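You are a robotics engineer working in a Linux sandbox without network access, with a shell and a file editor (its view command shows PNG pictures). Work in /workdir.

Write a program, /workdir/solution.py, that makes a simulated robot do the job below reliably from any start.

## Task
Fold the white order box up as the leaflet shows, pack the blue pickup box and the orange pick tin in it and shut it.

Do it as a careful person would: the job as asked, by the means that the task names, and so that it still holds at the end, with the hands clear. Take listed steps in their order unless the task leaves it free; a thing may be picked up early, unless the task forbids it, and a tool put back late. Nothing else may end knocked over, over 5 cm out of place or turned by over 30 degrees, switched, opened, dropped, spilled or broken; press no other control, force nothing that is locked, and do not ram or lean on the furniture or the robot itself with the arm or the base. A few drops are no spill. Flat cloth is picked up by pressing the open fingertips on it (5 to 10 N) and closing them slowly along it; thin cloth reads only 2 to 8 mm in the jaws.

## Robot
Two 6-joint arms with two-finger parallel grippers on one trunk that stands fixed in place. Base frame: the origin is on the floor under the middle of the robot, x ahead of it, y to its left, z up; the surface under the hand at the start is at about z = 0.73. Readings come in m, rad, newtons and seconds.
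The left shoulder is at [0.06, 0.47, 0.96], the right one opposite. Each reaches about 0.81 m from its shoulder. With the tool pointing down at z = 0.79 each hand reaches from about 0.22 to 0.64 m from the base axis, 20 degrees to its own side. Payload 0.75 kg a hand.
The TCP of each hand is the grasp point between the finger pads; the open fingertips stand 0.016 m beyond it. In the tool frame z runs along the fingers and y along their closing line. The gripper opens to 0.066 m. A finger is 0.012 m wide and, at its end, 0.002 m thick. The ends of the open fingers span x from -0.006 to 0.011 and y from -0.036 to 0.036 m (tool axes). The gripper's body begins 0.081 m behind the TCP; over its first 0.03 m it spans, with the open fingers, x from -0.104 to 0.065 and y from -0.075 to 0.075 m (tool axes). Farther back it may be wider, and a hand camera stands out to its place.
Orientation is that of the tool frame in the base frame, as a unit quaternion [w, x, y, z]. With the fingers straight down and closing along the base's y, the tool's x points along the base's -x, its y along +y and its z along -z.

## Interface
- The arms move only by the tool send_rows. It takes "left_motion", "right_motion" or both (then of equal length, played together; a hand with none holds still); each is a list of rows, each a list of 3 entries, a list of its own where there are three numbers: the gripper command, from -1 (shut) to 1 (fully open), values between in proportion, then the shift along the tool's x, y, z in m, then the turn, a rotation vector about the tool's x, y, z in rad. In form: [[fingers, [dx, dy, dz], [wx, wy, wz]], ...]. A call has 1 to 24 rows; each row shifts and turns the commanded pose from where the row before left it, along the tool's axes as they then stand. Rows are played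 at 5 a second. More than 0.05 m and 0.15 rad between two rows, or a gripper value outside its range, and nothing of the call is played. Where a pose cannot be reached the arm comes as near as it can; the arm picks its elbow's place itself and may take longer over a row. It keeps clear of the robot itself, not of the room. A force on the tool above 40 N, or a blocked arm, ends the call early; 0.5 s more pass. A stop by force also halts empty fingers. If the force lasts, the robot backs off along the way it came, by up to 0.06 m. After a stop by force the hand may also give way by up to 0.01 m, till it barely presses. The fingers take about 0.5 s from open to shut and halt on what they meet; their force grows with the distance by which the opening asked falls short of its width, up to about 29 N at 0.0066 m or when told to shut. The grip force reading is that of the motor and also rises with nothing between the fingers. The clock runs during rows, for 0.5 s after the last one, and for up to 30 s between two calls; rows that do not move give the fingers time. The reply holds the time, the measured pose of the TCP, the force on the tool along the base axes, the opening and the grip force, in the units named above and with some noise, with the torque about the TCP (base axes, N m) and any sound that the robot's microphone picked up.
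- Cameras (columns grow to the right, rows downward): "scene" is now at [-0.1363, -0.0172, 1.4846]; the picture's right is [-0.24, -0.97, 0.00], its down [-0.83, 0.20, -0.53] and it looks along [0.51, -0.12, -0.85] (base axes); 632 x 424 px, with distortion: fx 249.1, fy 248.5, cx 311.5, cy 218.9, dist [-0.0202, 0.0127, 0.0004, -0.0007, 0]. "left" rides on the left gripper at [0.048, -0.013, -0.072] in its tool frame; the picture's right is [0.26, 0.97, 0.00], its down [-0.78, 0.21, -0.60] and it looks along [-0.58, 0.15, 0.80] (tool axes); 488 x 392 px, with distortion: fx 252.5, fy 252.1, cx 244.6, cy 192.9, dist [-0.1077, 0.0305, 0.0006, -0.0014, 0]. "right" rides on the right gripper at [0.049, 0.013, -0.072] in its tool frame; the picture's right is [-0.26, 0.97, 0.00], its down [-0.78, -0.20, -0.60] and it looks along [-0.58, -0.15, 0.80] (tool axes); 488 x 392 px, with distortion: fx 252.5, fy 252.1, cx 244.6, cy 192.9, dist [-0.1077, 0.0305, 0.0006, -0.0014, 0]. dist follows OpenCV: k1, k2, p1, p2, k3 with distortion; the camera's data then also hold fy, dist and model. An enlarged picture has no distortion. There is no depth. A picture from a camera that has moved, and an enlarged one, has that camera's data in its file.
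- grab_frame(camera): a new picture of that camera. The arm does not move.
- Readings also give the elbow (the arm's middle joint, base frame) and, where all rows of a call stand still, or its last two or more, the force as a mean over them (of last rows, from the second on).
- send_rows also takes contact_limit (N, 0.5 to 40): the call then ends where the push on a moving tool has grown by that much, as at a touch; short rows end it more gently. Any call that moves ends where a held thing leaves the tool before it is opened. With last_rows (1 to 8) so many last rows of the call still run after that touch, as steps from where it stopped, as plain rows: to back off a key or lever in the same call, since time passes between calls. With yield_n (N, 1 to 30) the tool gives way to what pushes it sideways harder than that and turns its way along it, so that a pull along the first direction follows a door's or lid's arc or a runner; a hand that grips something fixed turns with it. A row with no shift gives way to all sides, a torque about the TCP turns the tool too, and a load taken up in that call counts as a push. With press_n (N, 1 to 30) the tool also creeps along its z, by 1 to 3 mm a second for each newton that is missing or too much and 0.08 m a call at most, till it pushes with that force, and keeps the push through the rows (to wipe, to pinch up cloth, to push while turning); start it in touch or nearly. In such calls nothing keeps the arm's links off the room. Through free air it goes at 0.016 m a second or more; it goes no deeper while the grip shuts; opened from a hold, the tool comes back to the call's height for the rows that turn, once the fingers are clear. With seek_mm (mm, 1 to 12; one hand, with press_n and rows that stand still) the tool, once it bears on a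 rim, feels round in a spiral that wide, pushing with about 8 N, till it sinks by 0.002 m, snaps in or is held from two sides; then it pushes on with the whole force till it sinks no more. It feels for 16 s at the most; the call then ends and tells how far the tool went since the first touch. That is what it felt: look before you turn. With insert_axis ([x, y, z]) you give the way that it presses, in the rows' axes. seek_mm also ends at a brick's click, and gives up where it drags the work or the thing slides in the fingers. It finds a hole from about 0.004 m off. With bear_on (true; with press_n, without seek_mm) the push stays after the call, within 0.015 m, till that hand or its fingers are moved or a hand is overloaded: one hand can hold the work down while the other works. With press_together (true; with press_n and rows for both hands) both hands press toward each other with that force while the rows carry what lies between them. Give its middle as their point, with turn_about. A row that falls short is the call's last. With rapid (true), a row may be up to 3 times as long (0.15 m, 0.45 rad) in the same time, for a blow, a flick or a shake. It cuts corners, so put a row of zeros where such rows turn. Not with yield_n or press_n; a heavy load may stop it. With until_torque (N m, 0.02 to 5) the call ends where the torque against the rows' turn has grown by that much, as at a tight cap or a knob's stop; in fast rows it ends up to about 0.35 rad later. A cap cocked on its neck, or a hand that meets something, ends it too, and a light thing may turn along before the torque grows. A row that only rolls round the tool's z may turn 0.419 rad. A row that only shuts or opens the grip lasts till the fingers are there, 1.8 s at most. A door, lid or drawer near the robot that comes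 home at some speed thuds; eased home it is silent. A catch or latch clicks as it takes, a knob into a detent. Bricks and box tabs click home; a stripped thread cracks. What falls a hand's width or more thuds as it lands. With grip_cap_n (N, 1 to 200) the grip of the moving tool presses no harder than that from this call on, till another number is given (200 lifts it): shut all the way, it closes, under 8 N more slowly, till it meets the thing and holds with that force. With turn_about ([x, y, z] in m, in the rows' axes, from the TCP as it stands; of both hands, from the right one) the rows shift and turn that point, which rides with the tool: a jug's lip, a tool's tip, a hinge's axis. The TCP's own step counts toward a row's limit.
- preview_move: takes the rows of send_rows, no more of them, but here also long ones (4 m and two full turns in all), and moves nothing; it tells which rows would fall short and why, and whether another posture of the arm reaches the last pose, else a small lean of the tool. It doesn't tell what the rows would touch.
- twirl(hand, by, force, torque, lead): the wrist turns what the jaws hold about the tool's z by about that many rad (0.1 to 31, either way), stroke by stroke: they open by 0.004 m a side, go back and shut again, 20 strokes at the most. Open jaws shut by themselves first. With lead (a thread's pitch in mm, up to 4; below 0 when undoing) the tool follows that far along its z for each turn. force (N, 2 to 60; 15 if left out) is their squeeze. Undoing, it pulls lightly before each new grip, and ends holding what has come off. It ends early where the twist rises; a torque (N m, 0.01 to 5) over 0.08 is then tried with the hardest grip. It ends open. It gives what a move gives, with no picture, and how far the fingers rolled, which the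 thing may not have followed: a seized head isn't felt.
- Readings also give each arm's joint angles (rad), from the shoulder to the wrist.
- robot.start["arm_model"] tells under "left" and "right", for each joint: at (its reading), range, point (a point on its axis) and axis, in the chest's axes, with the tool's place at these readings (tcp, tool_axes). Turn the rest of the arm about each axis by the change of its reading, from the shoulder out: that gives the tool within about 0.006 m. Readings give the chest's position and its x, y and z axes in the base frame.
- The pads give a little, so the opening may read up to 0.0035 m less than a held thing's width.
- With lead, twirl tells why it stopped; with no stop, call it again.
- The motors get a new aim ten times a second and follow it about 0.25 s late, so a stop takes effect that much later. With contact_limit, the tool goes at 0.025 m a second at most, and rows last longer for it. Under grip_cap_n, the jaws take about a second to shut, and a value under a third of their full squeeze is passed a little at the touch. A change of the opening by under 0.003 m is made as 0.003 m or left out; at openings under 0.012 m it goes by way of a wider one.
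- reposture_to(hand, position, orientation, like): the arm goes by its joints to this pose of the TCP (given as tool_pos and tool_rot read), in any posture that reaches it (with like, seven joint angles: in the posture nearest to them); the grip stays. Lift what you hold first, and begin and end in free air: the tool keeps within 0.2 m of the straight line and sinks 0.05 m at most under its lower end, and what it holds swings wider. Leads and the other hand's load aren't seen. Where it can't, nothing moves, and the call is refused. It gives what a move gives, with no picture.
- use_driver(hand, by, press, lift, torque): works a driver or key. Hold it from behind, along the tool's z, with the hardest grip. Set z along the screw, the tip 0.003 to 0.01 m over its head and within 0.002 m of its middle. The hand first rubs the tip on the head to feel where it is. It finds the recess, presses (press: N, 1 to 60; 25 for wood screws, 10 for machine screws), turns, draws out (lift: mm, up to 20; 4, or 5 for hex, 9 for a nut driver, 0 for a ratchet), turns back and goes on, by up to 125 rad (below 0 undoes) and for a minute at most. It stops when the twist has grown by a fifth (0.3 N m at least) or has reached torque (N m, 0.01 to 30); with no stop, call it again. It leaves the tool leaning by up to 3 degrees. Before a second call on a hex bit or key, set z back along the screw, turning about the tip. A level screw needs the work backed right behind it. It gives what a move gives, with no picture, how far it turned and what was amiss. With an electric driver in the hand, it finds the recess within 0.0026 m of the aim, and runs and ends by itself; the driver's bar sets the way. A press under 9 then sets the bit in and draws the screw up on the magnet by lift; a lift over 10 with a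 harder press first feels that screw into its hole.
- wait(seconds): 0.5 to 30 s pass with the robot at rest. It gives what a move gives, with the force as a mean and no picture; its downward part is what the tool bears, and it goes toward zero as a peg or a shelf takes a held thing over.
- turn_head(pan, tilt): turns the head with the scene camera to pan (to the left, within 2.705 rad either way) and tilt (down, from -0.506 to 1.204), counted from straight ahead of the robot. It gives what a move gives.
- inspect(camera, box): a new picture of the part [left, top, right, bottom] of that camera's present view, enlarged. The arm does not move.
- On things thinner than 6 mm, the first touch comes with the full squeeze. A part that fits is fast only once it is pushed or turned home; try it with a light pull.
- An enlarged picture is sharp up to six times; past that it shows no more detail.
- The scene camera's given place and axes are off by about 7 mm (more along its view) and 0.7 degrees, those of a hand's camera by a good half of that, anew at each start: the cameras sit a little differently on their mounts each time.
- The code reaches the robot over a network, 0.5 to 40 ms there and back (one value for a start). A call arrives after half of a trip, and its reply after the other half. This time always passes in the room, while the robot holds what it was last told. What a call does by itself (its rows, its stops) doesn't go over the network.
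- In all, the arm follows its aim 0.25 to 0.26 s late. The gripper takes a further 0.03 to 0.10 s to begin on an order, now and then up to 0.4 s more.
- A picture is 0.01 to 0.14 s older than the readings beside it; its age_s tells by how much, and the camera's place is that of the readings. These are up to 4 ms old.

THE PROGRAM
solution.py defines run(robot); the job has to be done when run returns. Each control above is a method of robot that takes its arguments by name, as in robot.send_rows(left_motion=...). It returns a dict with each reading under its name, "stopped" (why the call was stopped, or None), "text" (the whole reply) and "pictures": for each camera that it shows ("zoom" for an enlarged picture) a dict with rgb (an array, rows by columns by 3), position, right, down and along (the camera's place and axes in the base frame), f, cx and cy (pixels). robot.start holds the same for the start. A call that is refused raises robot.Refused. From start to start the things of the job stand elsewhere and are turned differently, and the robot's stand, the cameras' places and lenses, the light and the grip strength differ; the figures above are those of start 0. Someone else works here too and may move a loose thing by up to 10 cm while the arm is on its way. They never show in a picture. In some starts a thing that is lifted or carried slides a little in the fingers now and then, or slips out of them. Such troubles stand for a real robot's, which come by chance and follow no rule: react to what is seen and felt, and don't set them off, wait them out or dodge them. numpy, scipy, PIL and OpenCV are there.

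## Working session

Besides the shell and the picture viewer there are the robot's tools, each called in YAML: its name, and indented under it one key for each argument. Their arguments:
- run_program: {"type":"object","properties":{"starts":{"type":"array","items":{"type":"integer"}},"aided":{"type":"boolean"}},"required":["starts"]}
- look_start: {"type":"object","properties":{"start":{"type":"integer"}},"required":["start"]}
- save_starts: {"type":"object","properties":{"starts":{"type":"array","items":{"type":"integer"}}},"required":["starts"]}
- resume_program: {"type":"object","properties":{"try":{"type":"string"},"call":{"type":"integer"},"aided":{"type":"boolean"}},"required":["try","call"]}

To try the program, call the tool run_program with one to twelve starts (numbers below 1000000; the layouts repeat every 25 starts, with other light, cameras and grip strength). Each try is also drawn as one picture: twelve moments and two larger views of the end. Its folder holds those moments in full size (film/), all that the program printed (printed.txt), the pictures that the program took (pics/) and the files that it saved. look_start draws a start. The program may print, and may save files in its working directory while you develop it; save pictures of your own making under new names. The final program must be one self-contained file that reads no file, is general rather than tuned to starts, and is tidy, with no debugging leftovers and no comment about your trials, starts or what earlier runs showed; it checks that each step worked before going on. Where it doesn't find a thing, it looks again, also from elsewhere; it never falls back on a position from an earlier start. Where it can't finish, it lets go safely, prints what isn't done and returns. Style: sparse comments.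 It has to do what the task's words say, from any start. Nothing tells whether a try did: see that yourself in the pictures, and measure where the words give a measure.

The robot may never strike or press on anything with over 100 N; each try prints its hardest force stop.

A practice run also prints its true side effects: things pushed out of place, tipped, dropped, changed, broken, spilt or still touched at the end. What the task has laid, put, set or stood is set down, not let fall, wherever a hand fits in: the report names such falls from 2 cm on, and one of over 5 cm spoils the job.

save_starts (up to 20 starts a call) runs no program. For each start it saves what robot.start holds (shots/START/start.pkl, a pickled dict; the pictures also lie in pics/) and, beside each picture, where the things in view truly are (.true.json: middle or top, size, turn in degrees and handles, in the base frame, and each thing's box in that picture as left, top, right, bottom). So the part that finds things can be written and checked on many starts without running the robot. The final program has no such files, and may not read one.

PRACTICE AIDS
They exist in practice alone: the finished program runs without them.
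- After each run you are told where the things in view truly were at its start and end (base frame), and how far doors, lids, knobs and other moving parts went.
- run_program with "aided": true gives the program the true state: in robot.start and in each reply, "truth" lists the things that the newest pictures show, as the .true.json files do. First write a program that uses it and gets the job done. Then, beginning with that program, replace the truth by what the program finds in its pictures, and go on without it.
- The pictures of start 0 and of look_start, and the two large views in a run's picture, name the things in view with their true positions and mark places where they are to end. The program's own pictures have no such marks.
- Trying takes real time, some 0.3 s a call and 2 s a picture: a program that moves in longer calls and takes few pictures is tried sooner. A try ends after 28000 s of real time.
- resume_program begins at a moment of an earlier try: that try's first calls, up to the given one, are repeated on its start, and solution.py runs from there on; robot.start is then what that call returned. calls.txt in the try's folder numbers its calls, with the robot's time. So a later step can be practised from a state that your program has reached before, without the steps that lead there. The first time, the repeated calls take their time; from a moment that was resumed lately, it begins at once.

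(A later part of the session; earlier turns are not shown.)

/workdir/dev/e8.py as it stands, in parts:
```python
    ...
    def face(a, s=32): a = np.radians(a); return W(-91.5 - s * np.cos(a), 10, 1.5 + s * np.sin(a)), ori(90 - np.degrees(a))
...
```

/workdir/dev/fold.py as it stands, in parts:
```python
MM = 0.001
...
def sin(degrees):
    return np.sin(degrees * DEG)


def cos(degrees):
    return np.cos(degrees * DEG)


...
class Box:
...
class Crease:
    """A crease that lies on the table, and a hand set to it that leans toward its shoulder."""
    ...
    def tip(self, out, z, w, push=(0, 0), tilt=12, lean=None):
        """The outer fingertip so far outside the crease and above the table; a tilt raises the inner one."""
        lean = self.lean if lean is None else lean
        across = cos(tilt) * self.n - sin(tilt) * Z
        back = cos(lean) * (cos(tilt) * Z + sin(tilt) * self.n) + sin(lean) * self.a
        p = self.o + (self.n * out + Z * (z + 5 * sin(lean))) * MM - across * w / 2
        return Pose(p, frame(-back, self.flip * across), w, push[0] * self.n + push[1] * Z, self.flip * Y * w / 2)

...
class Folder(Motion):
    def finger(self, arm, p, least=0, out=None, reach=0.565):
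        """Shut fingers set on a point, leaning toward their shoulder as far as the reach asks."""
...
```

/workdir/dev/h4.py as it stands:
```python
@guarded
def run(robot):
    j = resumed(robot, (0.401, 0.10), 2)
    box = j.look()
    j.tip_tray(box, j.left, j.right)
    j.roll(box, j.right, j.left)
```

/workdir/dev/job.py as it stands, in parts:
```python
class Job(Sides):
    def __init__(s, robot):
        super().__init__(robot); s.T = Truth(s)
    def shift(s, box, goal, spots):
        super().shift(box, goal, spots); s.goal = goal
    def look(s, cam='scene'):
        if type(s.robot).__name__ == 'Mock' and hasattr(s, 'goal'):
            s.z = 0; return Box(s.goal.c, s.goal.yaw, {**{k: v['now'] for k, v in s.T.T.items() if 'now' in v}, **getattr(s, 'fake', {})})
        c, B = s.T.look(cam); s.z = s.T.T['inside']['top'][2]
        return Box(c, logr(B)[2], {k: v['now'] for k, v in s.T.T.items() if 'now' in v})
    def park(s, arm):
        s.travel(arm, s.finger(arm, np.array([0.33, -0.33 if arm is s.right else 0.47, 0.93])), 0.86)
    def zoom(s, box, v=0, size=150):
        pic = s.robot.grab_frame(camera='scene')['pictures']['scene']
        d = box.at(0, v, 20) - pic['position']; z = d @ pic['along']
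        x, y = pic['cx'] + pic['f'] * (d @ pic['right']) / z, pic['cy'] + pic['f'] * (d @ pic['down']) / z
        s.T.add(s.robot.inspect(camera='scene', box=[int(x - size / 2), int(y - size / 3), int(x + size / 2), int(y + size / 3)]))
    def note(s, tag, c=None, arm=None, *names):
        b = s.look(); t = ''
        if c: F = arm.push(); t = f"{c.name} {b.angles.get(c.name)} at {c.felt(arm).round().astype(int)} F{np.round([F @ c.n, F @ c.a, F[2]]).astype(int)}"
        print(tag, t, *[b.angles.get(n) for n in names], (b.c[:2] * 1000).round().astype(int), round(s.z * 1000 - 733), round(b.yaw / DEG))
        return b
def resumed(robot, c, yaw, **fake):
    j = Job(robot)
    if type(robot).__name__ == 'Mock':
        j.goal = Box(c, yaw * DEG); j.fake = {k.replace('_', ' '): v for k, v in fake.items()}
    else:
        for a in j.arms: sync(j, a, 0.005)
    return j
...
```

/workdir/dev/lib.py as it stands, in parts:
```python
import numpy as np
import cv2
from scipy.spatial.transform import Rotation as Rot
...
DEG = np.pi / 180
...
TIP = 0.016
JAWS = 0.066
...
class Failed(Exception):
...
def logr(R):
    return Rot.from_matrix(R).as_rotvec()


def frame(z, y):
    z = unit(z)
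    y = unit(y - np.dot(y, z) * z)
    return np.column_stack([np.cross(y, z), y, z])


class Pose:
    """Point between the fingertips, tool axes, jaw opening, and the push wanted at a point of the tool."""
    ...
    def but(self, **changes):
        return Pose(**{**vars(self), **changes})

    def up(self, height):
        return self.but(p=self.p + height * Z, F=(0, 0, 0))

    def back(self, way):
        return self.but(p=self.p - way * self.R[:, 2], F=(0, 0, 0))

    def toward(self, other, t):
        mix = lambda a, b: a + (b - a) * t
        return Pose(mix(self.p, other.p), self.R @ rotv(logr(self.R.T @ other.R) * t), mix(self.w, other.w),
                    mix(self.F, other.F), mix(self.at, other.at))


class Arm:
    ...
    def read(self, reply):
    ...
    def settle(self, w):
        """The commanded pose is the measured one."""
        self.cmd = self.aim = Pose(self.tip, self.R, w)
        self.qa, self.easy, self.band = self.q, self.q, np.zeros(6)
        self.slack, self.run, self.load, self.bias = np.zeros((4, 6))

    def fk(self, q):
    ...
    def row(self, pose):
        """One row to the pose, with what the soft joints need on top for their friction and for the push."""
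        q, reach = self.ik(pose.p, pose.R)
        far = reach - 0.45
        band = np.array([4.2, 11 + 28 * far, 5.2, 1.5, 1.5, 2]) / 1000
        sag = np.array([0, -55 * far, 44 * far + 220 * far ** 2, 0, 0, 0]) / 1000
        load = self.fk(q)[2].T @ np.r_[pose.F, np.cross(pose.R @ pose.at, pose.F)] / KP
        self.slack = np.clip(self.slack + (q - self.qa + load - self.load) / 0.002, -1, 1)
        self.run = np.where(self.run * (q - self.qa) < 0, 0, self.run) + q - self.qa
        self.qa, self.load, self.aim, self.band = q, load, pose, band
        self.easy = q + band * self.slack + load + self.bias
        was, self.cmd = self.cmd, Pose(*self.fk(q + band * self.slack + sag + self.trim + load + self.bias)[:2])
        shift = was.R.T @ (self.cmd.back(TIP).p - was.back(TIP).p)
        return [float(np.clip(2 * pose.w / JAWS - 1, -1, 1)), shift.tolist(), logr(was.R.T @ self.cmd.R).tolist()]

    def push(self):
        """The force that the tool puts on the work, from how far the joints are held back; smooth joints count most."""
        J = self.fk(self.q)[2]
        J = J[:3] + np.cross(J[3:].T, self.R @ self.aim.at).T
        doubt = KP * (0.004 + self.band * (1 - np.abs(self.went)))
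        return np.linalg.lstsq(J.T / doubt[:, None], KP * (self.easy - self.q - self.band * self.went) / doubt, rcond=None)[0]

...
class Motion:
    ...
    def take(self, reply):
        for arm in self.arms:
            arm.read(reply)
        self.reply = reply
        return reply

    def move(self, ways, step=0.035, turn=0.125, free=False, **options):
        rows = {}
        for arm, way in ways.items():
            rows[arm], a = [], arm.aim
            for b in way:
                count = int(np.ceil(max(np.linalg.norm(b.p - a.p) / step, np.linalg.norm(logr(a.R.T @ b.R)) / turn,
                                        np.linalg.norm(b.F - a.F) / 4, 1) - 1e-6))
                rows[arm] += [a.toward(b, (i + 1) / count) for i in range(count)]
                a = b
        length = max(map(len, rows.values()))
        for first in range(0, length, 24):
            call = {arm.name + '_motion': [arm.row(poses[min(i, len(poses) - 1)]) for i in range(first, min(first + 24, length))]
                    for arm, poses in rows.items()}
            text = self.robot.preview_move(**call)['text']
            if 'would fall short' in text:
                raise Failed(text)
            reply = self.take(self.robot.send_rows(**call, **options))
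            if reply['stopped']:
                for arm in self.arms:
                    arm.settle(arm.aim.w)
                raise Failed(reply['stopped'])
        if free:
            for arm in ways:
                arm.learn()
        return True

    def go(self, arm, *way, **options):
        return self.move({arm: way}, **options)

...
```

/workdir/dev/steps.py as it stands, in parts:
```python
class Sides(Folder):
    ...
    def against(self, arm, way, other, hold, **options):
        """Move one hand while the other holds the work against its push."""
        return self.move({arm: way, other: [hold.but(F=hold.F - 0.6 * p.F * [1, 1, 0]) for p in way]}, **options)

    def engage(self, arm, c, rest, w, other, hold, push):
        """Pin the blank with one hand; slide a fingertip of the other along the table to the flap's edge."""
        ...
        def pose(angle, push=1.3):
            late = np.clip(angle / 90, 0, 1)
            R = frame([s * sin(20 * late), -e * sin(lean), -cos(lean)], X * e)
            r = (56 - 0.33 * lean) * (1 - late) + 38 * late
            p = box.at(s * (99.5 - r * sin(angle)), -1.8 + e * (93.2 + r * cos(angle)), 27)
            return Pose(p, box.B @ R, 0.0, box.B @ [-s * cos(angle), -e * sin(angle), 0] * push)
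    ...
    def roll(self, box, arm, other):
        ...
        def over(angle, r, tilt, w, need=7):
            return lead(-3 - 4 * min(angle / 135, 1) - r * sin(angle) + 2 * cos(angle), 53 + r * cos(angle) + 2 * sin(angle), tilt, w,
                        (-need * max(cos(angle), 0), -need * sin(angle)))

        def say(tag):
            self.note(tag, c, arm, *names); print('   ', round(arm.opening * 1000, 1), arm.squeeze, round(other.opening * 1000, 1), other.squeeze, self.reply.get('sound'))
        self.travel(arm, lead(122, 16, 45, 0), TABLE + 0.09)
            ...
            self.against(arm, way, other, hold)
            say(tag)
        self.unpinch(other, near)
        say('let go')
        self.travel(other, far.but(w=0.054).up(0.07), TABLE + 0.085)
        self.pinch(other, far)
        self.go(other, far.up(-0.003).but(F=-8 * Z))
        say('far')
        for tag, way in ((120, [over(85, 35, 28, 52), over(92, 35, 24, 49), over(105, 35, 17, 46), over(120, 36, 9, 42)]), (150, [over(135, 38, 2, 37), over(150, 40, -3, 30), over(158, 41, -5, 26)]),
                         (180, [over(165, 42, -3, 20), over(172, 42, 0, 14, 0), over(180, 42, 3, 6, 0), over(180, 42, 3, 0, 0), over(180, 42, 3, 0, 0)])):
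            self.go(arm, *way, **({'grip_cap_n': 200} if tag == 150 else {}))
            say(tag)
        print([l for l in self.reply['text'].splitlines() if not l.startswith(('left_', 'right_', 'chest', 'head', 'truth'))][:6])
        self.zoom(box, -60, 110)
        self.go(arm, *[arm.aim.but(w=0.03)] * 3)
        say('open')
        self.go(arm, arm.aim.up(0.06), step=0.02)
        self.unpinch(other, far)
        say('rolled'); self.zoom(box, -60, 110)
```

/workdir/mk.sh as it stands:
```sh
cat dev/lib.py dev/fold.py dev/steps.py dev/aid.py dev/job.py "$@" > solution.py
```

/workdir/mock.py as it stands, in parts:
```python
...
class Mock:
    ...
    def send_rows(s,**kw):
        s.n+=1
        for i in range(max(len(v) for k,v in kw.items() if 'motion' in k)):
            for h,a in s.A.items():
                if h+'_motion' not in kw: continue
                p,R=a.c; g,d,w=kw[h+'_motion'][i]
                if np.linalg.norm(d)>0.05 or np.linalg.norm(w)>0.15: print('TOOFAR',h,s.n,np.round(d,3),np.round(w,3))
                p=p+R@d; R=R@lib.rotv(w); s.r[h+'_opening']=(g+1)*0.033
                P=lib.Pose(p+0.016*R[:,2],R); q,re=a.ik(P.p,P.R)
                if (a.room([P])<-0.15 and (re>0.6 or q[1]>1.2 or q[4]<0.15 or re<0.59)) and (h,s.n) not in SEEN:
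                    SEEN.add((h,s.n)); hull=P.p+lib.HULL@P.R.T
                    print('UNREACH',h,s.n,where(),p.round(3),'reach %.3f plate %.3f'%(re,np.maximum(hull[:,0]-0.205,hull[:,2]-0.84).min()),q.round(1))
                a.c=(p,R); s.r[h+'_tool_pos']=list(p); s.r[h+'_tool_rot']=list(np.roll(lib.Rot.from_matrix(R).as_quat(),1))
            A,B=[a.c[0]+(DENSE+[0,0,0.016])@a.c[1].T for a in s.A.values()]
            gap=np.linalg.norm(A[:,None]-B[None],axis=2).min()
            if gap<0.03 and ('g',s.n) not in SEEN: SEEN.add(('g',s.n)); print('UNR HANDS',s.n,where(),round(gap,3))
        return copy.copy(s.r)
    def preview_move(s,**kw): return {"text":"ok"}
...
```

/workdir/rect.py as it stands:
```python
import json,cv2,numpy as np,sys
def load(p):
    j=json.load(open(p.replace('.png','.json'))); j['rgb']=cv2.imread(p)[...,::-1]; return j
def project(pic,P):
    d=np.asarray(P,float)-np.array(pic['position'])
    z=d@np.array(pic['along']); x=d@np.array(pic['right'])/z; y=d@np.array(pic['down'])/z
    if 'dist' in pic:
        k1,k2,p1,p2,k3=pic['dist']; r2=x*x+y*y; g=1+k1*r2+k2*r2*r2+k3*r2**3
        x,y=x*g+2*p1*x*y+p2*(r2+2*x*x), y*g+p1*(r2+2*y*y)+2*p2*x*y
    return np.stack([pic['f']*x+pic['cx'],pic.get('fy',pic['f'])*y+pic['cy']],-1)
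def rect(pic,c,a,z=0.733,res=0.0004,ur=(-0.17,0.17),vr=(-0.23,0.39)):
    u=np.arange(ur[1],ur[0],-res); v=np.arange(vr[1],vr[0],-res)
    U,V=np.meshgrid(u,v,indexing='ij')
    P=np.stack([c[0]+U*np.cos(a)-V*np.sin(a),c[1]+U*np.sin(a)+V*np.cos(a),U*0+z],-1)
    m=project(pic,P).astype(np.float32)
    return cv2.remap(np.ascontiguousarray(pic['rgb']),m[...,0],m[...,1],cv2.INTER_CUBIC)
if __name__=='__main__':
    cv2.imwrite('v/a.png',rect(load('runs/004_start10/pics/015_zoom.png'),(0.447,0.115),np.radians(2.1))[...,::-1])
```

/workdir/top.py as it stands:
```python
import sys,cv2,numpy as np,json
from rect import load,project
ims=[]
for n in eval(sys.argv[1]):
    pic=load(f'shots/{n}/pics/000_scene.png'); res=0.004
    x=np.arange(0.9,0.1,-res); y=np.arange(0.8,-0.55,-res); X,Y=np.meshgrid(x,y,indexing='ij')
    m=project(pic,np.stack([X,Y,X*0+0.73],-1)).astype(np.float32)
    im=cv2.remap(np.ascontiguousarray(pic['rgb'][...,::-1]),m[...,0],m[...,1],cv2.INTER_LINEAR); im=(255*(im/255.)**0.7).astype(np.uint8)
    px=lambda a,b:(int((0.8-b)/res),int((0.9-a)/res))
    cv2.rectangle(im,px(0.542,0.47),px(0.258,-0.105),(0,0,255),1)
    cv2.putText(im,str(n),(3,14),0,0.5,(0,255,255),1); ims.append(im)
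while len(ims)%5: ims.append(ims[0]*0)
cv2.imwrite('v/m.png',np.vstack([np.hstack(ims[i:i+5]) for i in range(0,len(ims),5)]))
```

```bash
cd /workdir; python - <<'E'
s=open('dev/lib.py').read()
a=s.index("        was, self.cmd = self.cmd, Pose("); b=s.index("    def push(self)")
s=s[:a]+'''        was, goal = self.cmd.back(TIP), Pose(*self.fk(q + band * self.slack + sag + self.trim + load + self.bias)[:2]).back(TIP)
        shift, turn = was.R.T @ (goal.p - was.p), logr(was.R.T @ goal.R)
        share = 1 / max(1, np.linalg.norm(shift) / 0.049, np.linalg.norm(turn) / 0.148)
        self.cmd = was.toward(goal, share).back(-TIP)
        return [float(np.clip(2 * pose.w / JAWS - 1, -1, 1)), (shift * share).tolist(), (turn * share).tolist()]

'''+s[b:]
a=s.index("        length = max(map(len, rows.values()))"); b=s.index("        if free:")
s=s[:a]+'''        while any(rows.values()):
            count = min(24, max(map(len, rows.values())))
            poses = {arm: (way + [way[-1] if way else arm.aim] * count)[:count] for arm, way in rows.items()}
            call = {arm.name + '_motion': [arm.row(pose) for pose in way] for arm, way in poses.items()}
            text = self.robot.preview_move(**call)['text']
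            if 'would fall short' in text:
                raise Failed(text)
            stop = self.take(self.robot.send_rows(**call, **options))['stopped']
            if stop:
                count = int(re.search(r'row (\\d+)', stop + ' row 1').group(1))
                aims = {arm: poses[arm][count - 1] if arm in poses else arm.aim for arm in self.arms}
                for arm in self.arms:
                    arm.settle(aims[arm].w)
                if 'left the tool' not in stop:
                    raise Failed(stop)
                rows = {arm: [aims[arm]] + rows.get(arm, [])[count:] for arm in self.arms}
            else:
                rows = {arm: way[count:] for arm, way in rows.items()}
'''+s[b:]
s=s.replace("import numpy as np\n","import re\nimport numpy as np\n",1)
open('dev/lib.py','w').write(s)
E
sh mk.sh dev/h4.py; python mock.py 10 | grep -E "UNR|TOO|Err|FAIL"; grep -n "" runs/049_start10/calls.txt | tail -3
```

```text
195:195 167.1 s grab_frame
196:196 167.2 s preview_move
197:197 169.7 s send_rows
```

resume_program:
  try: "041_start10"
  call: 154
  aided: true

```text
start 10: the program ran to its end; ended at 177 s after 59 calls; force stops 0; side effects: none; picture: runs/050_start10/film.png
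truly, at the start (base frame, m): white order box middle [0.447, 0.113, 0.731], turned 2.0 degrees; blue pickup box middle [0.499, -0.257, 0.749], turned -179.0 degrees; white order box inside top [0.447, 0.115, 0.733], turned 2.0 degrees; orange pick tin middle [0.501, -0.17, 0.747], turned 173.0 degrees; white order box left side middle [0.33, 0.109, 0.731], turned to 0.0 degrees (shut 90.0, open 0.0); white order box inner wall middle [0.453, -0.065, 0.731], turned to 0.0 degrees (shut 90.0, open 0.0); order board middle [0.5, -0.215, 0.734], turned 178.0 degrees; white order box wall top middle [0.452, -0.037, 0.731], turned to -0.0 degrees (shut 90.0, open 0.0); white order box left front ear middle [0.335, -0.013, 0.731], turned to -0.0 degrees (shut 90.0, open 0.0); white order box left back ear middle [0.326, 0.23, 0.731], turned to 0.0 degrees (shut 90.0, open 0.0); white order box front wall middle [0.451, -0.009, 0.731], turned to -0.0 degrees (shut 90.0, open 0.0); white order box back wall middle [0.443, 0.235, 0.731], turned to -0.0 degrees (shut 90.0, open 0.0); white order box right front ear middle [0.568, -0.005, 0.731], turned to -0.0 degrees (shut 90.0, open 0.0); white order box left lid wing middle [0.332, 0.351, 0.731], turned to 0.0 degrees (shut 90.0, open 0.0); white order box right side middle [0.564, 0.117, 0.731], turned to 0.0 degrees (shut 90.0, open 0.0); white order box lid middle [0.438, 0.351, 0.731], turned to 0.0 degrees (shut 90.0, open 0.0)
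truly, at the end (base frame, m): white order box middle [0.401, 0.097, 0.732], turned 4.0 degrees; blue pickup box middle [0.499, -0.257, 0.749], turned -179.0 degrees; white order box inside top [0.401, 0.099, 0.733], turned 4.0 degrees; orange pick tin middle [0.501, -0.17, 0.747], turned 173.0 degrees; white order box inner wall middle [0.408, 0.003, 0.787], turned to 56.3 degrees (shut 90.0, open 0.0); white order box wall top middle [0.41, -0.022, 0.778], turned to 50.5 degrees (shut 90.0, open 0.0); white order box front wall middle [0.409, -0.011, 0.753], turned to 60.7 degrees (shut 90.0, open 0.0); white order box left front ear middle [0.342, -0.004, 0.76], turned to 83.7 degrees (shut 90.0, open 0.0); white order box right side middle [0.496, 0.104, 0.756], turned to 82.5 degrees (shut 90.0, open 0.0); white order box right back ear middle [0.462, 0.203, 0.76], turned to 73.0 degrees (shut 90.0, open 0.0); white order box left side middle [0.307, 0.09, 0.756], turned to 82.5 degrees (shut 90.0, open 0.0); white order box back wall middle [0.393, 0.219, 0.731], turned to -0.0 degrees (shut 90.0, open 0.0); white order box left back ear middle [0.327, 0.191, 0.76], turned to 78.6 degrees (shut 90.0, open 0.0); white order box right lid wing middle [0.491, 0.346, 0.732], turned to 1.3 degrees (shut 90.0, open 0.0); white order box lid middle [0.385, 0.335, 0.731], turned to 0.0 degrees (shut 90.0, open 0.0); order box leaflet middle [0.756, 0.132, 0.863], turned -100.0 degrees
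truly, parts that move: white order box left side turns from 90 (shut) to 0 (open) degrees: 0 at the start, 0 to 92 on the way, 82.5 at the end; white order box inner wall turns from 90 (shut) to 0 (open) degrees: 0 at the start, 0 to 109.9 on the way, 56.3 at the end; white order box wall top turns from 90 (shut) to 0 (open) degrees: -0 at the start, -0 to 97.5 on the way, 50.5 at the end; white order box left front ear turns from 90 (shut) to 0 (open) degrees: -0 at the start, -0 to 89.9 on the way, 83.7 at the end; white order box left back ear turns from 90 (shut) to 0 (open) degrees: 0 at the start, 0 to 78.7 on the way, 78.6 at the end; white order box front wall turns from 90 (shut) to 0 (open) degrees: -0 at the start, -0.1 to 90.4 on the way, 60.7 at the end; white order box back wall turns from 90 (shut) to 0 (open) degrees: -0 at the start, -2.8 to 0.1 on the way, -0 at the end; white order box right front ear turns from 90 (shut) to 0 (open) degrees: -0 at the start, -0 to 123.9 on the way, 83.7 at the end
gripped 8.9  91.2 -0.0 [402 102] 0 2
tipped  92.0 39.3 -2.8 [403  79] 62 2
under front wall 7.6 at [97  3] F[-1 -1 -1] 1.3 0.0 92.0 66.6 88.3 73.1 [403 102] 0 2
    0.0 25.8 4.0 11.3 None
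90 front wall 80.2 at [ 2 82] F[-9 -4 -9] 8.7 7.4 92.0 66.5 89.1 85.2 [404 103] 0 2
    0.0 26.0 4.0 12.2 None
75 front wall 90.2 at [ 7 27] F[-4 -3 -8] 65.5 13.9 92.0 77.5 89.7 121.8 [404 103] 0 2
    56.7 2.5 3.9 13.6 None
let go front wall 90.3 at [ 7 26] F[ -7  -5 -13] 67.8 13.4 91.7 78.9 89.8 123.1 [405 102] 0 2
    56.7 2.8 40.8 0.0 None
far front wall 90.1 at [ 8 21] F[-3 -2 -5] 79.7 10.6 88.8 91.5 89.7 89.7 [403 100] 0 3
    56.3 0.6 3.2 13.7 None
120 front wall 88.3 at [ 9 20] F[-1 -2 -2] 97.5 41.0 90.1 91.5 89.6 89.6 [403 100] 0 3
    42.0 1.3 3.2 13.1 None
150 front wall 88.8 at [ 1 16] F[ 0 -2 -1] 97.5 61.5 90.1 91.5 89.6 89.6 [402  99] 0 3
    26.6 2.7 3.0 13.4 None
180 front wall 90.0 at [-2 14] F[-10  -8 -15] 70.1 109.9 88.3 91.7 89.8 89.6 [403 100] 0 3
    8.5 21.8 3.0 12.5 None
['time_s: 169.8', "right joints allow a turn about the tool's z of: [1.745, -4.189]"]
open front wall 88.6 at [ 8 14] F[ -8  -7 -10] 67.6 95.3 87.7 91.7 89.4 89.6 [403 100] 0 3
    30.7 0.9 3.0 13.1 None
rolled front wall 60.7 at [ 8 64] F[-1 -1  4] 50.5 56.3 82.5 82.5 83.7 83.7 [401  99] 0 4
    30.4 0.0 40.6 0.1 None
```

```bash
cd /workdir; python - <<'E'
s=open('dev/steps.py').read()
a=s.index("        for tag, way in ((120, [over(85, 35, 28, 52)"); b=s.index("        self.zoom(box, -60, 110)\n        self.go(arm, *[arm.aim.but(w=0.03)]")
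s=s[:a]+'''        for tag, way in ((120, [over(85, 35, 28, 52), over(92, 35, 24, 49), over(105, 35, 17, 46), over(120, 36, 9, 42)]), (150, [over(135, 38, 2, 37), over(150, 40, -1, 30), over(158, 41, -2, 26)]),
                         (165, [over(165, 42, -2, 20, 0)] * 2), (172, [over(172, 42, -2, 14, 0)] * 2), (180, [over(180, 42, -2, 6, 0), over(180, 42, -2, 0, 0), over(180, 42, -2, 0, 0)])):
            self.go(arm, *way, **({'grip_cap_n': 200} if tag == 150 else {}))
            say(tag)
        self.go(arm, *[arm.aim] * 5, grip_cap_n=10)
        say('relax')
        self.go(arm, *[arm.aim.up(-0.003).but(F=-20 * Z)] * 3)
        say('down')
        self.go(arm, arm.aim.up(0.003), grip_cap_n=200)
'''+s[b:]
s=s.replace("self.reply.get('sound'))","[l for l in self.reply['text'].splitlines() if 'sound' in l or 'click' in l])")
open('dev/steps.py','w').write(s)
E
sh mk.sh dev/h4.py; sed -i 's/return copy.copy(s.r)$/return dict(s.r, text="")/' mock.py; python mock.py 10 | grep -E "UNR|TOO|Err|FAIL"
```

```text
(no output)
```

resume_program:
  try: "041_start10"
  call: 154
  aided: true

```text
start 10: the program ran to its end; ended at 183 s after 73 calls; force stops 0; side effects: none; picture: runs/051_start10/film.png
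truly, at the start (base frame, m): white order box middle [0.447, 0.113, 0.731], turned 2.0 degrees; blue pickup box middle [0.499, -0.257, 0.749], turned -179.0 degrees; white order box inside top [0.447, 0.115, 0.733], turned 2.0 degrees; orange pick tin middle [0.501, -0.17, 0.747], turned 173.0 degrees; white order box left side middle [0.33, 0.109, 0.731], turned to 0.0 degrees (shut 90.0, open 0.0); white order box inner wall middle [0.453, -0.065, 0.731], turned to 0.0 degrees (shut 90.0, open 0.0); order board middle [0.5, -0.215, 0.734], turned 178.0 degrees; white order box wall top middle [0.452, -0.037, 0.731], turned to -0.0 degrees (shut 90.0, open 0.0); white order box left front ear middle [0.335, -0.013, 0.731], turned to -0.0 degrees (shut 90.0, open 0.0); white order box left back ear middle [0.326, 0.23, 0.731], turned to 0.0 degrees (shut 90.0, open 0.0); white order box front wall middle [0.451, -0.009, 0.731], turned to -0.0 degrees (shut 90.0, open 0.0); white order box back wall middle [0.443, 0.235, 0.731], turned to -0.0 degrees (shut 90.0, open 0.0); white order box right front ear middle [0.568, -0.005, 0.731], turned to -0.0 degrees (shut 90.0, open 0.0); white order box left lid wing middle [0.332, 0.351, 0.731], turned to 0.0 degrees (shut 90.0, open 0.0); white order box right side middle [0.564, 0.117, 0.731], turned to 0.0 degrees (shut 90.0, open 0.0); white order box lid middle [0.438, 0.351, 0.731], turned to 0.0 degrees (shut 90.0, open 0.0)
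truly, at the end (base frame, m): white order box middle [0.399, 0.099, 0.731], turned 4.0 degrees; blue pickup box middle [0.499, -0.257, 0.749], turned -179.0 degrees; white order box inside top [0.399, 0.101, 0.733], turned 4.0 degrees; orange pick tin middle [0.501, -0.17, 0.747], turned 173.0 degrees; white order box wall top middle [0.406, 0.006, 0.782], turned to 79.5 degrees (shut 90.0, open 0.0); white order box inner wall middle [0.406, 0.009, 0.758], turned to 99.5 degrees (shut 90.0, open 0.0); white order box front wall middle [0.406, 0.002, 0.757], turned to 89.5 degrees (shut 90.0, open 0.0); white order box left front ear middle [0.343, 0.001, 0.757], turned to 89.6 degrees (shut 90.0, open 0.0); white order box right side middle [0.49, 0.105, 0.757], turned to 91.5 degrees (shut 90.0, open 0.0); white order box right back ear middle [0.456, 0.204, 0.756], turned to 73.1 degrees (shut 90.0, open 0.0); white order box left side middle [0.308, 0.092, 0.757], turned to 88.8 degrees (shut 90.0, open 0.0); white order box back wall middle [0.391, 0.22, 0.731], turned to -0.0 degrees (shut 90.0, open 0.0); white order box left back ear middle [0.328, 0.193, 0.757], turned to 78.6 degrees (shut 90.0, open 0.0); white order box right lid wing middle [0.489, 0.347, 0.732], turned to 1.3 degrees (shut 90.0, open 0.0); white order box lid middle [0.383, 0.337, 0.731], turned to -0.0 degrees (shut 90.0, open 0.0); order box leaflet middle [0.756, 0.132, 0.863], turned -100.0 degrees
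truly, parts that move: white order box left side turns from 90 (shut) to 0 (open) degrees: 0 at the start, 0 to 92 on the way, 88.8 at the end; white order box inner wall turns from 90 (shut) to 0 (open) degrees: 0 at the start, 0 to 109.4 on the way, 99.5 at the end; white order box wall top turns from 90 (shut) to 0 (open) degrees: -0 at the start, -0 to 97.5 on the way, 79.5 at the end; white order box left front ear turns from 90 (shut) to 0 (open) degrees: -0 at the start, -0 to 91.1 on the way, 89.6 at the end; white order box left back ear turns from 90 (shut) to 0 (open) degrees: 0 at the start, 0 to 78.7 on the way, 78.6 at the end; white order box front wall turns from 90 (shut) to 0 (open) degrees: -0 at the start, -0.1 to 90.4 on the way, 89.5 at the end; white order box back wall turns from 90 (shut) to 0 (open) degrees: -0 at the start, -2.8 to -0 on the way, -0 at the end; white order box right front ear turns from 90 (shut) to 0 (open) degrees: -0 at the start, -0 to 124 on the way, 89.6 at the end
gripped 8.9  92.0 -0.0 [402 103] 0 3
tipped  92.0 39.0 -2.8 [405  80] 63 2
under front wall 7.6 at [97  3] F[0 0 0] 1.3 0.0 92.0 66.6 88.3 73.1 [404 104] 0 2
    0.0 26.1 3.7 11.5 []
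90 front wall 79.6 at [ 1 82] F[-6 -2 -7] 8.6 7.3 92.0 66.5 89.1 84.9 [405 105] 0 3
    0.0 25.7 3.9 12.2 []
75 front wall 90.2 at [ 6 27] F[-2 -3 -9] 64.3 14.0 92.0 76.5 89.6 121.4 [405 105] 0 3
    56.5 2.4 3.7 11.5 []
let go front wall 90.3 at [ 6 26] F[-3 -2 -9] 67.1 12.9 91.6 77.9 89.8 123.2 [406 105] 0 2
    56.5 2.2 38.2 0.0 []
far front wall 90.3 at [ 8 21] F[-5 -3 -8] 78.7 10.2 88.8 91.5 89.9 89.8 [403 102] 0 4
    56.3 1.5 3.0 14.8 []
120 front wall 88.3 at [ 8 20] F[ 0 -1 -2] 97.5 42.6 90.1 91.5 89.6 89.6 [403 102] 0 4
    41.8 1.2 3.0 14.2 []
150 front wall 88.8 at [-1 14] F[ 0 -2 -1] 97.4 61.6 90.1 91.5 89.5 89.6 [403 101] 0 4
    26.2 1.2 3.0 14.3 []
165 front wall 88.7 at [-1 14] F[ 0 -3  0] 85.5 78.8 88.9 91.5 89.5 89.6 [403 101] 0 4
    21.3 7.5 3.0 14.0 []
172 front wall 90.3 at [-2 14] F[-2 -4  0] 71.6 99.4 88.2 91.5 91.1 89.8 [403 101] 0 4
    15.4 12.1 3.0 13.9 []
180 front wall 90.4 at [-3 14] F[-5 -5 -4] 70.8 109.3 88.3 91.5 89.9 89.9 [404 102] 0 4
    8.5 20.5 3.0 14.4 []
relax front wall 90.4 at [-3 14] F[-5 -5 -3] 70.9 109.2 88.4 91.5 89.9 89.9 [404 102] 0 4
    8.5 20.9 3.2 14.3 []
down front wall 90.4 at [-3 11] F[ -2  -2 -17] 79.5 101.0 88.8 91.5 89.9 89.9 [404 102] 0 4
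    8.5 20.4 3.2 14.6 ['heard: click, click']
open front wall 89.5 at [ 6 13] F[2 1 7] 79.5 99.5 88.8 91.5 89.6 89.6 [404 102] 0 4
    29.5 0.1 3.0 14.5 []
rolled front wall 89.5 at [ 8 65] F[-1 -1  5] 79.5 99.5 88.8 91.5 89.6 89.6 [399 101] 0 4
    29.5 0.0 40.6 0.1 []
```

```bash
cd /workdir
cp dev/steps.py dev/steps_051.py; tail -2 runs/051_start10/calls.txt
python - <<'E'
import json,glob,numpy as np
for n in range(25):
    T={}
    for c in ['scene','left','right']:
        for x in json.load(open(f'shots/{n}/pics/000_{c}.true.json'))['things']: T[x['name']]=x
    if n==0: print([k for k in T if 'white order' not in k]); print(T['order box leaflet'])
    f=lambda k:(np.round(T[k].get('middle',T[k].get('top'))[:2],2).tolist(),T[k].get('turn',T[k].get('turned'))) if k in T else None
    print(n,f('white order box'),'leaf',f('order box leaflet'),'board',f('order board'),'blue',f('blue pickup box'),'tin',f('orange pick tin'))
E
python top.py "range(25)"
```

```text
226 183.3 s grab_frame
227 183.3 s inspect
['blue pickup box', 'orange pick tin', 'order board']Traceback (most recent call last):
  File "<stdin>", line 6, in <module>
KeyError: 'order box leaflet'
```

View /workdir/v/m.png

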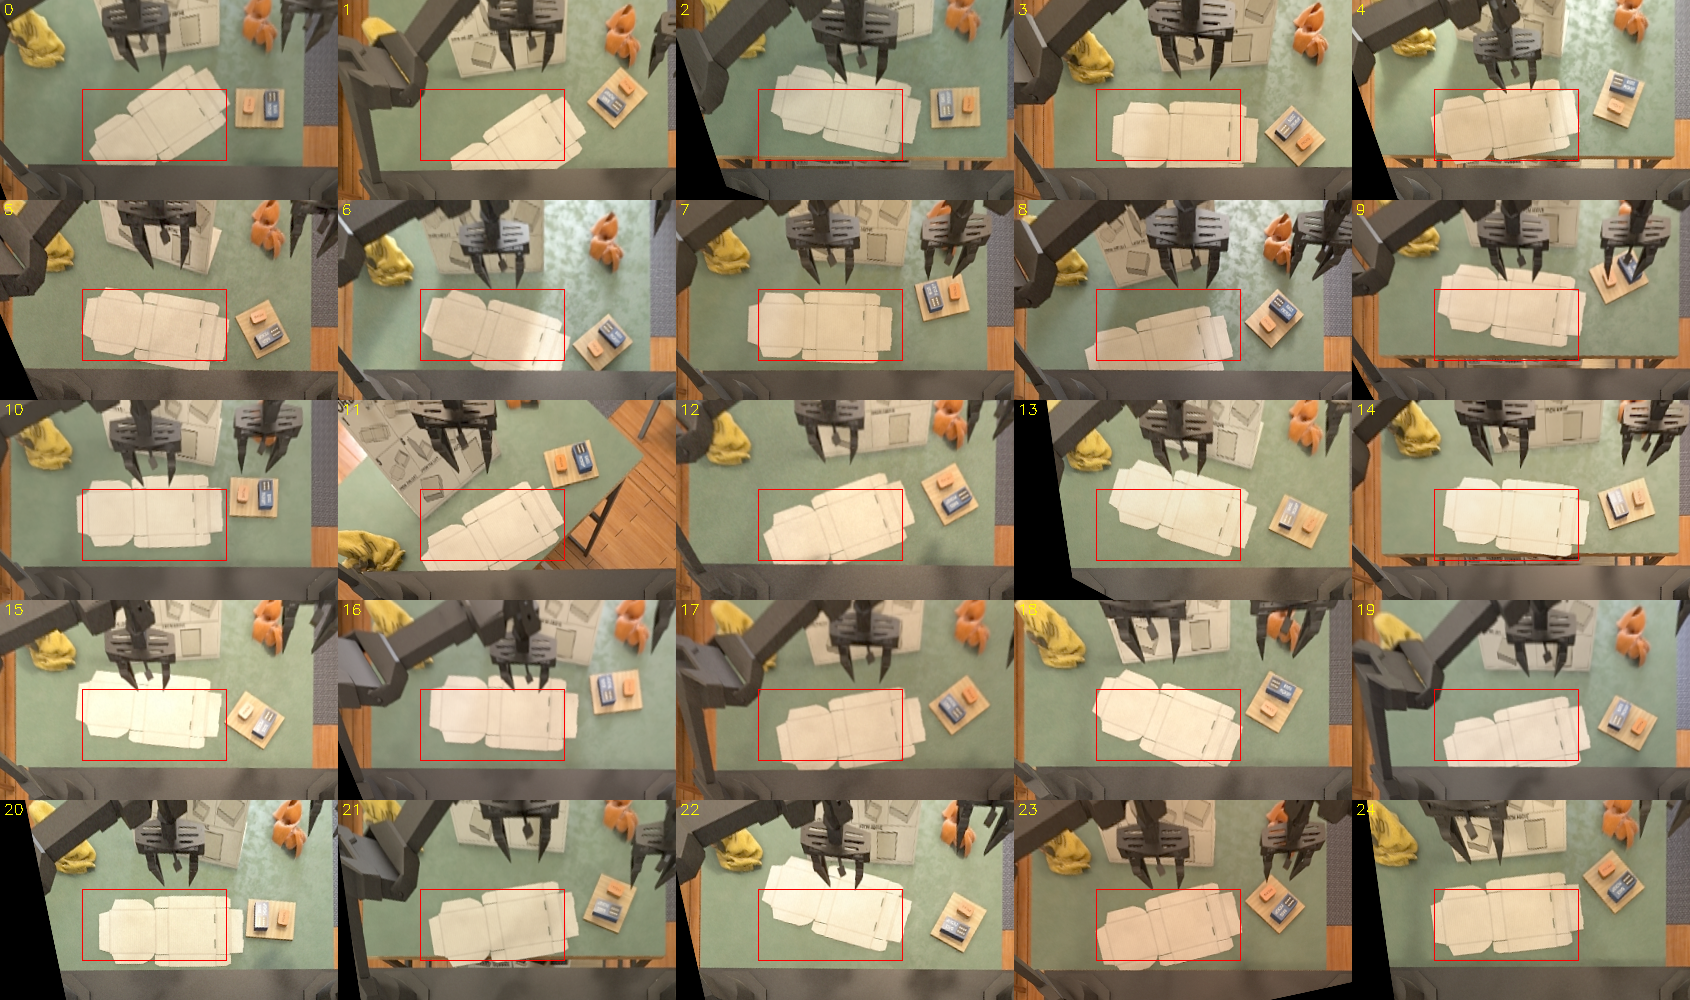

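```bash
cd /workdir
cat > dev/lid.py <<'E'
def chain(back, lid, s, out=0.0):
    """Where a point of the lid is (v, z): so far along it from its crease, and so far off its inner face."""
    return (np.array([94.9, 1.5]) + 50 * np.array([cos(back), sin(back)]) + s * np.array([cos(back + lid), sin(back + lid)])
            + out * np.array([-sin(back + lid), cos(back + lid)]))


class Lid(Sides):
    def on_flap(self, box, back, lid, flap, lean=0, pull=0, w=0.0, r=13):
        """Jaws on the faces of the lid's flap, for these angles of the three creases."""
        total = back + lid + flap
        way, normal = np.array([0, cos(total), sin(total)]), np.array([0, -sin(total), cos(total)])
        p = box.at(0, *chain(back, lid, 183.2)) + box.B @ way * r * MM
        return Pose(p, box.B @ frame(sin(lean) * X - cos(lean) * way, -normal), w, box.B @ [0, cos(back + lid), sin(back + lid)] * pull)

    def raise_lid(self, box, arm, other, goal):
        """Stand the back wall and the lid up, fold the flap in, and turn the box to the goal by it."""
        names = 'back wall', 'lid', 'lid flap'
        c, w, push = Crease(box, 'lid flap', arm, 0, 15), 0.05, 8
        hold = self.hold(other, box.at(0, 10, 3), 17, 26)
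        span = 233 + self.engage(arm, c, 0, w, other, hold, push)
        lift = lambda t: c.tip(span * cos(t) - 233, span * sin(t), w, (-push * cos(t) - 1.1 * sin(t), 1.1 * cos(t) - push * sin(t)))
        self.against(arm, [lift(t) for t in (1, 3, 5, 8, 12, 16, 21, 26, 31, 36, 38)], other, hold)
        self.note('pried', c, arm, *names)
        self.against(arm, [lift(t) for t in (31, 24, 17, 11)] + [lift(11).but(F=(0, 0, 0)), c.tip(55, 52, w)], other, hold)
        self.note('rest', c, arm, *names)
        at = lambda *angles, **more: self.on_flap(box, *angles, **more)
        take = at(9, 0, 26, w=JAWS).up(-0.006)
        self.go(arm, take.but(p=take.p + box.B @ Y * 0.05), take)
        self.go(arm, at(10, 2, 22, w=0.03), at(12, 3, 18), at(14, 4, 14), at(16, 5, 10), grip_cap_n=200)
        self.note('gripped %.1f' % (arm.opening * 1000), None, None, *names)
        for tag, way in (('A', [at(t, 8, 0, pull=2) for t in range(25, 90, 8)] + [at(91, 14, 0, pull=4), at(92, 20, 0, pull=4)]),
                         ('B', [at(t, 110 - t - 4 * (t < 50), 0, pull=-4 * (t < 70)) for t in np.linspace(84, 16, 9)]),
                         ('C', [at(16 + 8 * t, 90 - 62 * t, 105 * t) for t in np.linspace(0.1, 1, 10)]),
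                         ('D', [at(24 + 22 * t, 28 + 18 * t, 105 - 50 * t) for t in np.linspace(0.25, 1, 4)])):
            self.go(arm, *way)
            self.note('%s %.1f' % (tag, arm.opening * 1000), None, None, *names)
        self.go(other, hold.up(0), hold.up(0.09), self.finger(other, np.array([0.33, -0.25, 0.86])))
        stages = [Box(box.c + (goal.c - box.c) * t, box.yaw + (goal.yaw - box.yaw) * t) for t in np.linspace(0, 1, 16)]
        self.go(arm, *[self.on_flap(b, 46, 46, 55) for b in stages])
        self.note('turned', None, None, *names)
        self.go(arm, *[arm.aim.but(w=0.04)] * 3, arm.aim.but(w=0.04).back(0.06))
        self.note('free', None, None, *names)
E
sed -i 's/class Job(Sides)/class Job(Lid)/' dev/job.py; echo 'cat dev/lib.py dev/fold.py dev/steps.py dev/lid.py dev/aid.py dev/job.py "$@" > solution.py' > mk.sh
cat > dev/i1.py <<'E'
@guarded
def run(robot):
    j = resumed(robot, (0.399, 0.101), 4)
    j.raise_lid(j.look(), j.left, j.right, Box((0.37, 0.05), -90 * DEG))
    j.zoom(j.look(), 50, 220)
E
sh mk.sh dev/i1.py; python mock.py 10 | grep -E "UNR|TOO|Err|FAIL"
```

```text
UNREACH left 12 ['raise_lid:493'] [0.391 0.199 0.969] reach 0.568 plate 0.149 [-0.9  0.8  0.9  0.6  2.2 -0.8]
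UNR HANDS 13 ['raise_lid:495'] 0.023
UNREACH left 14 ['raise_lid:497'] [0.391 0.199 0.969] reach 0.568 plate 0.149 [-0.9  0.8  0.9  0.6  2.2 -0.8]
```

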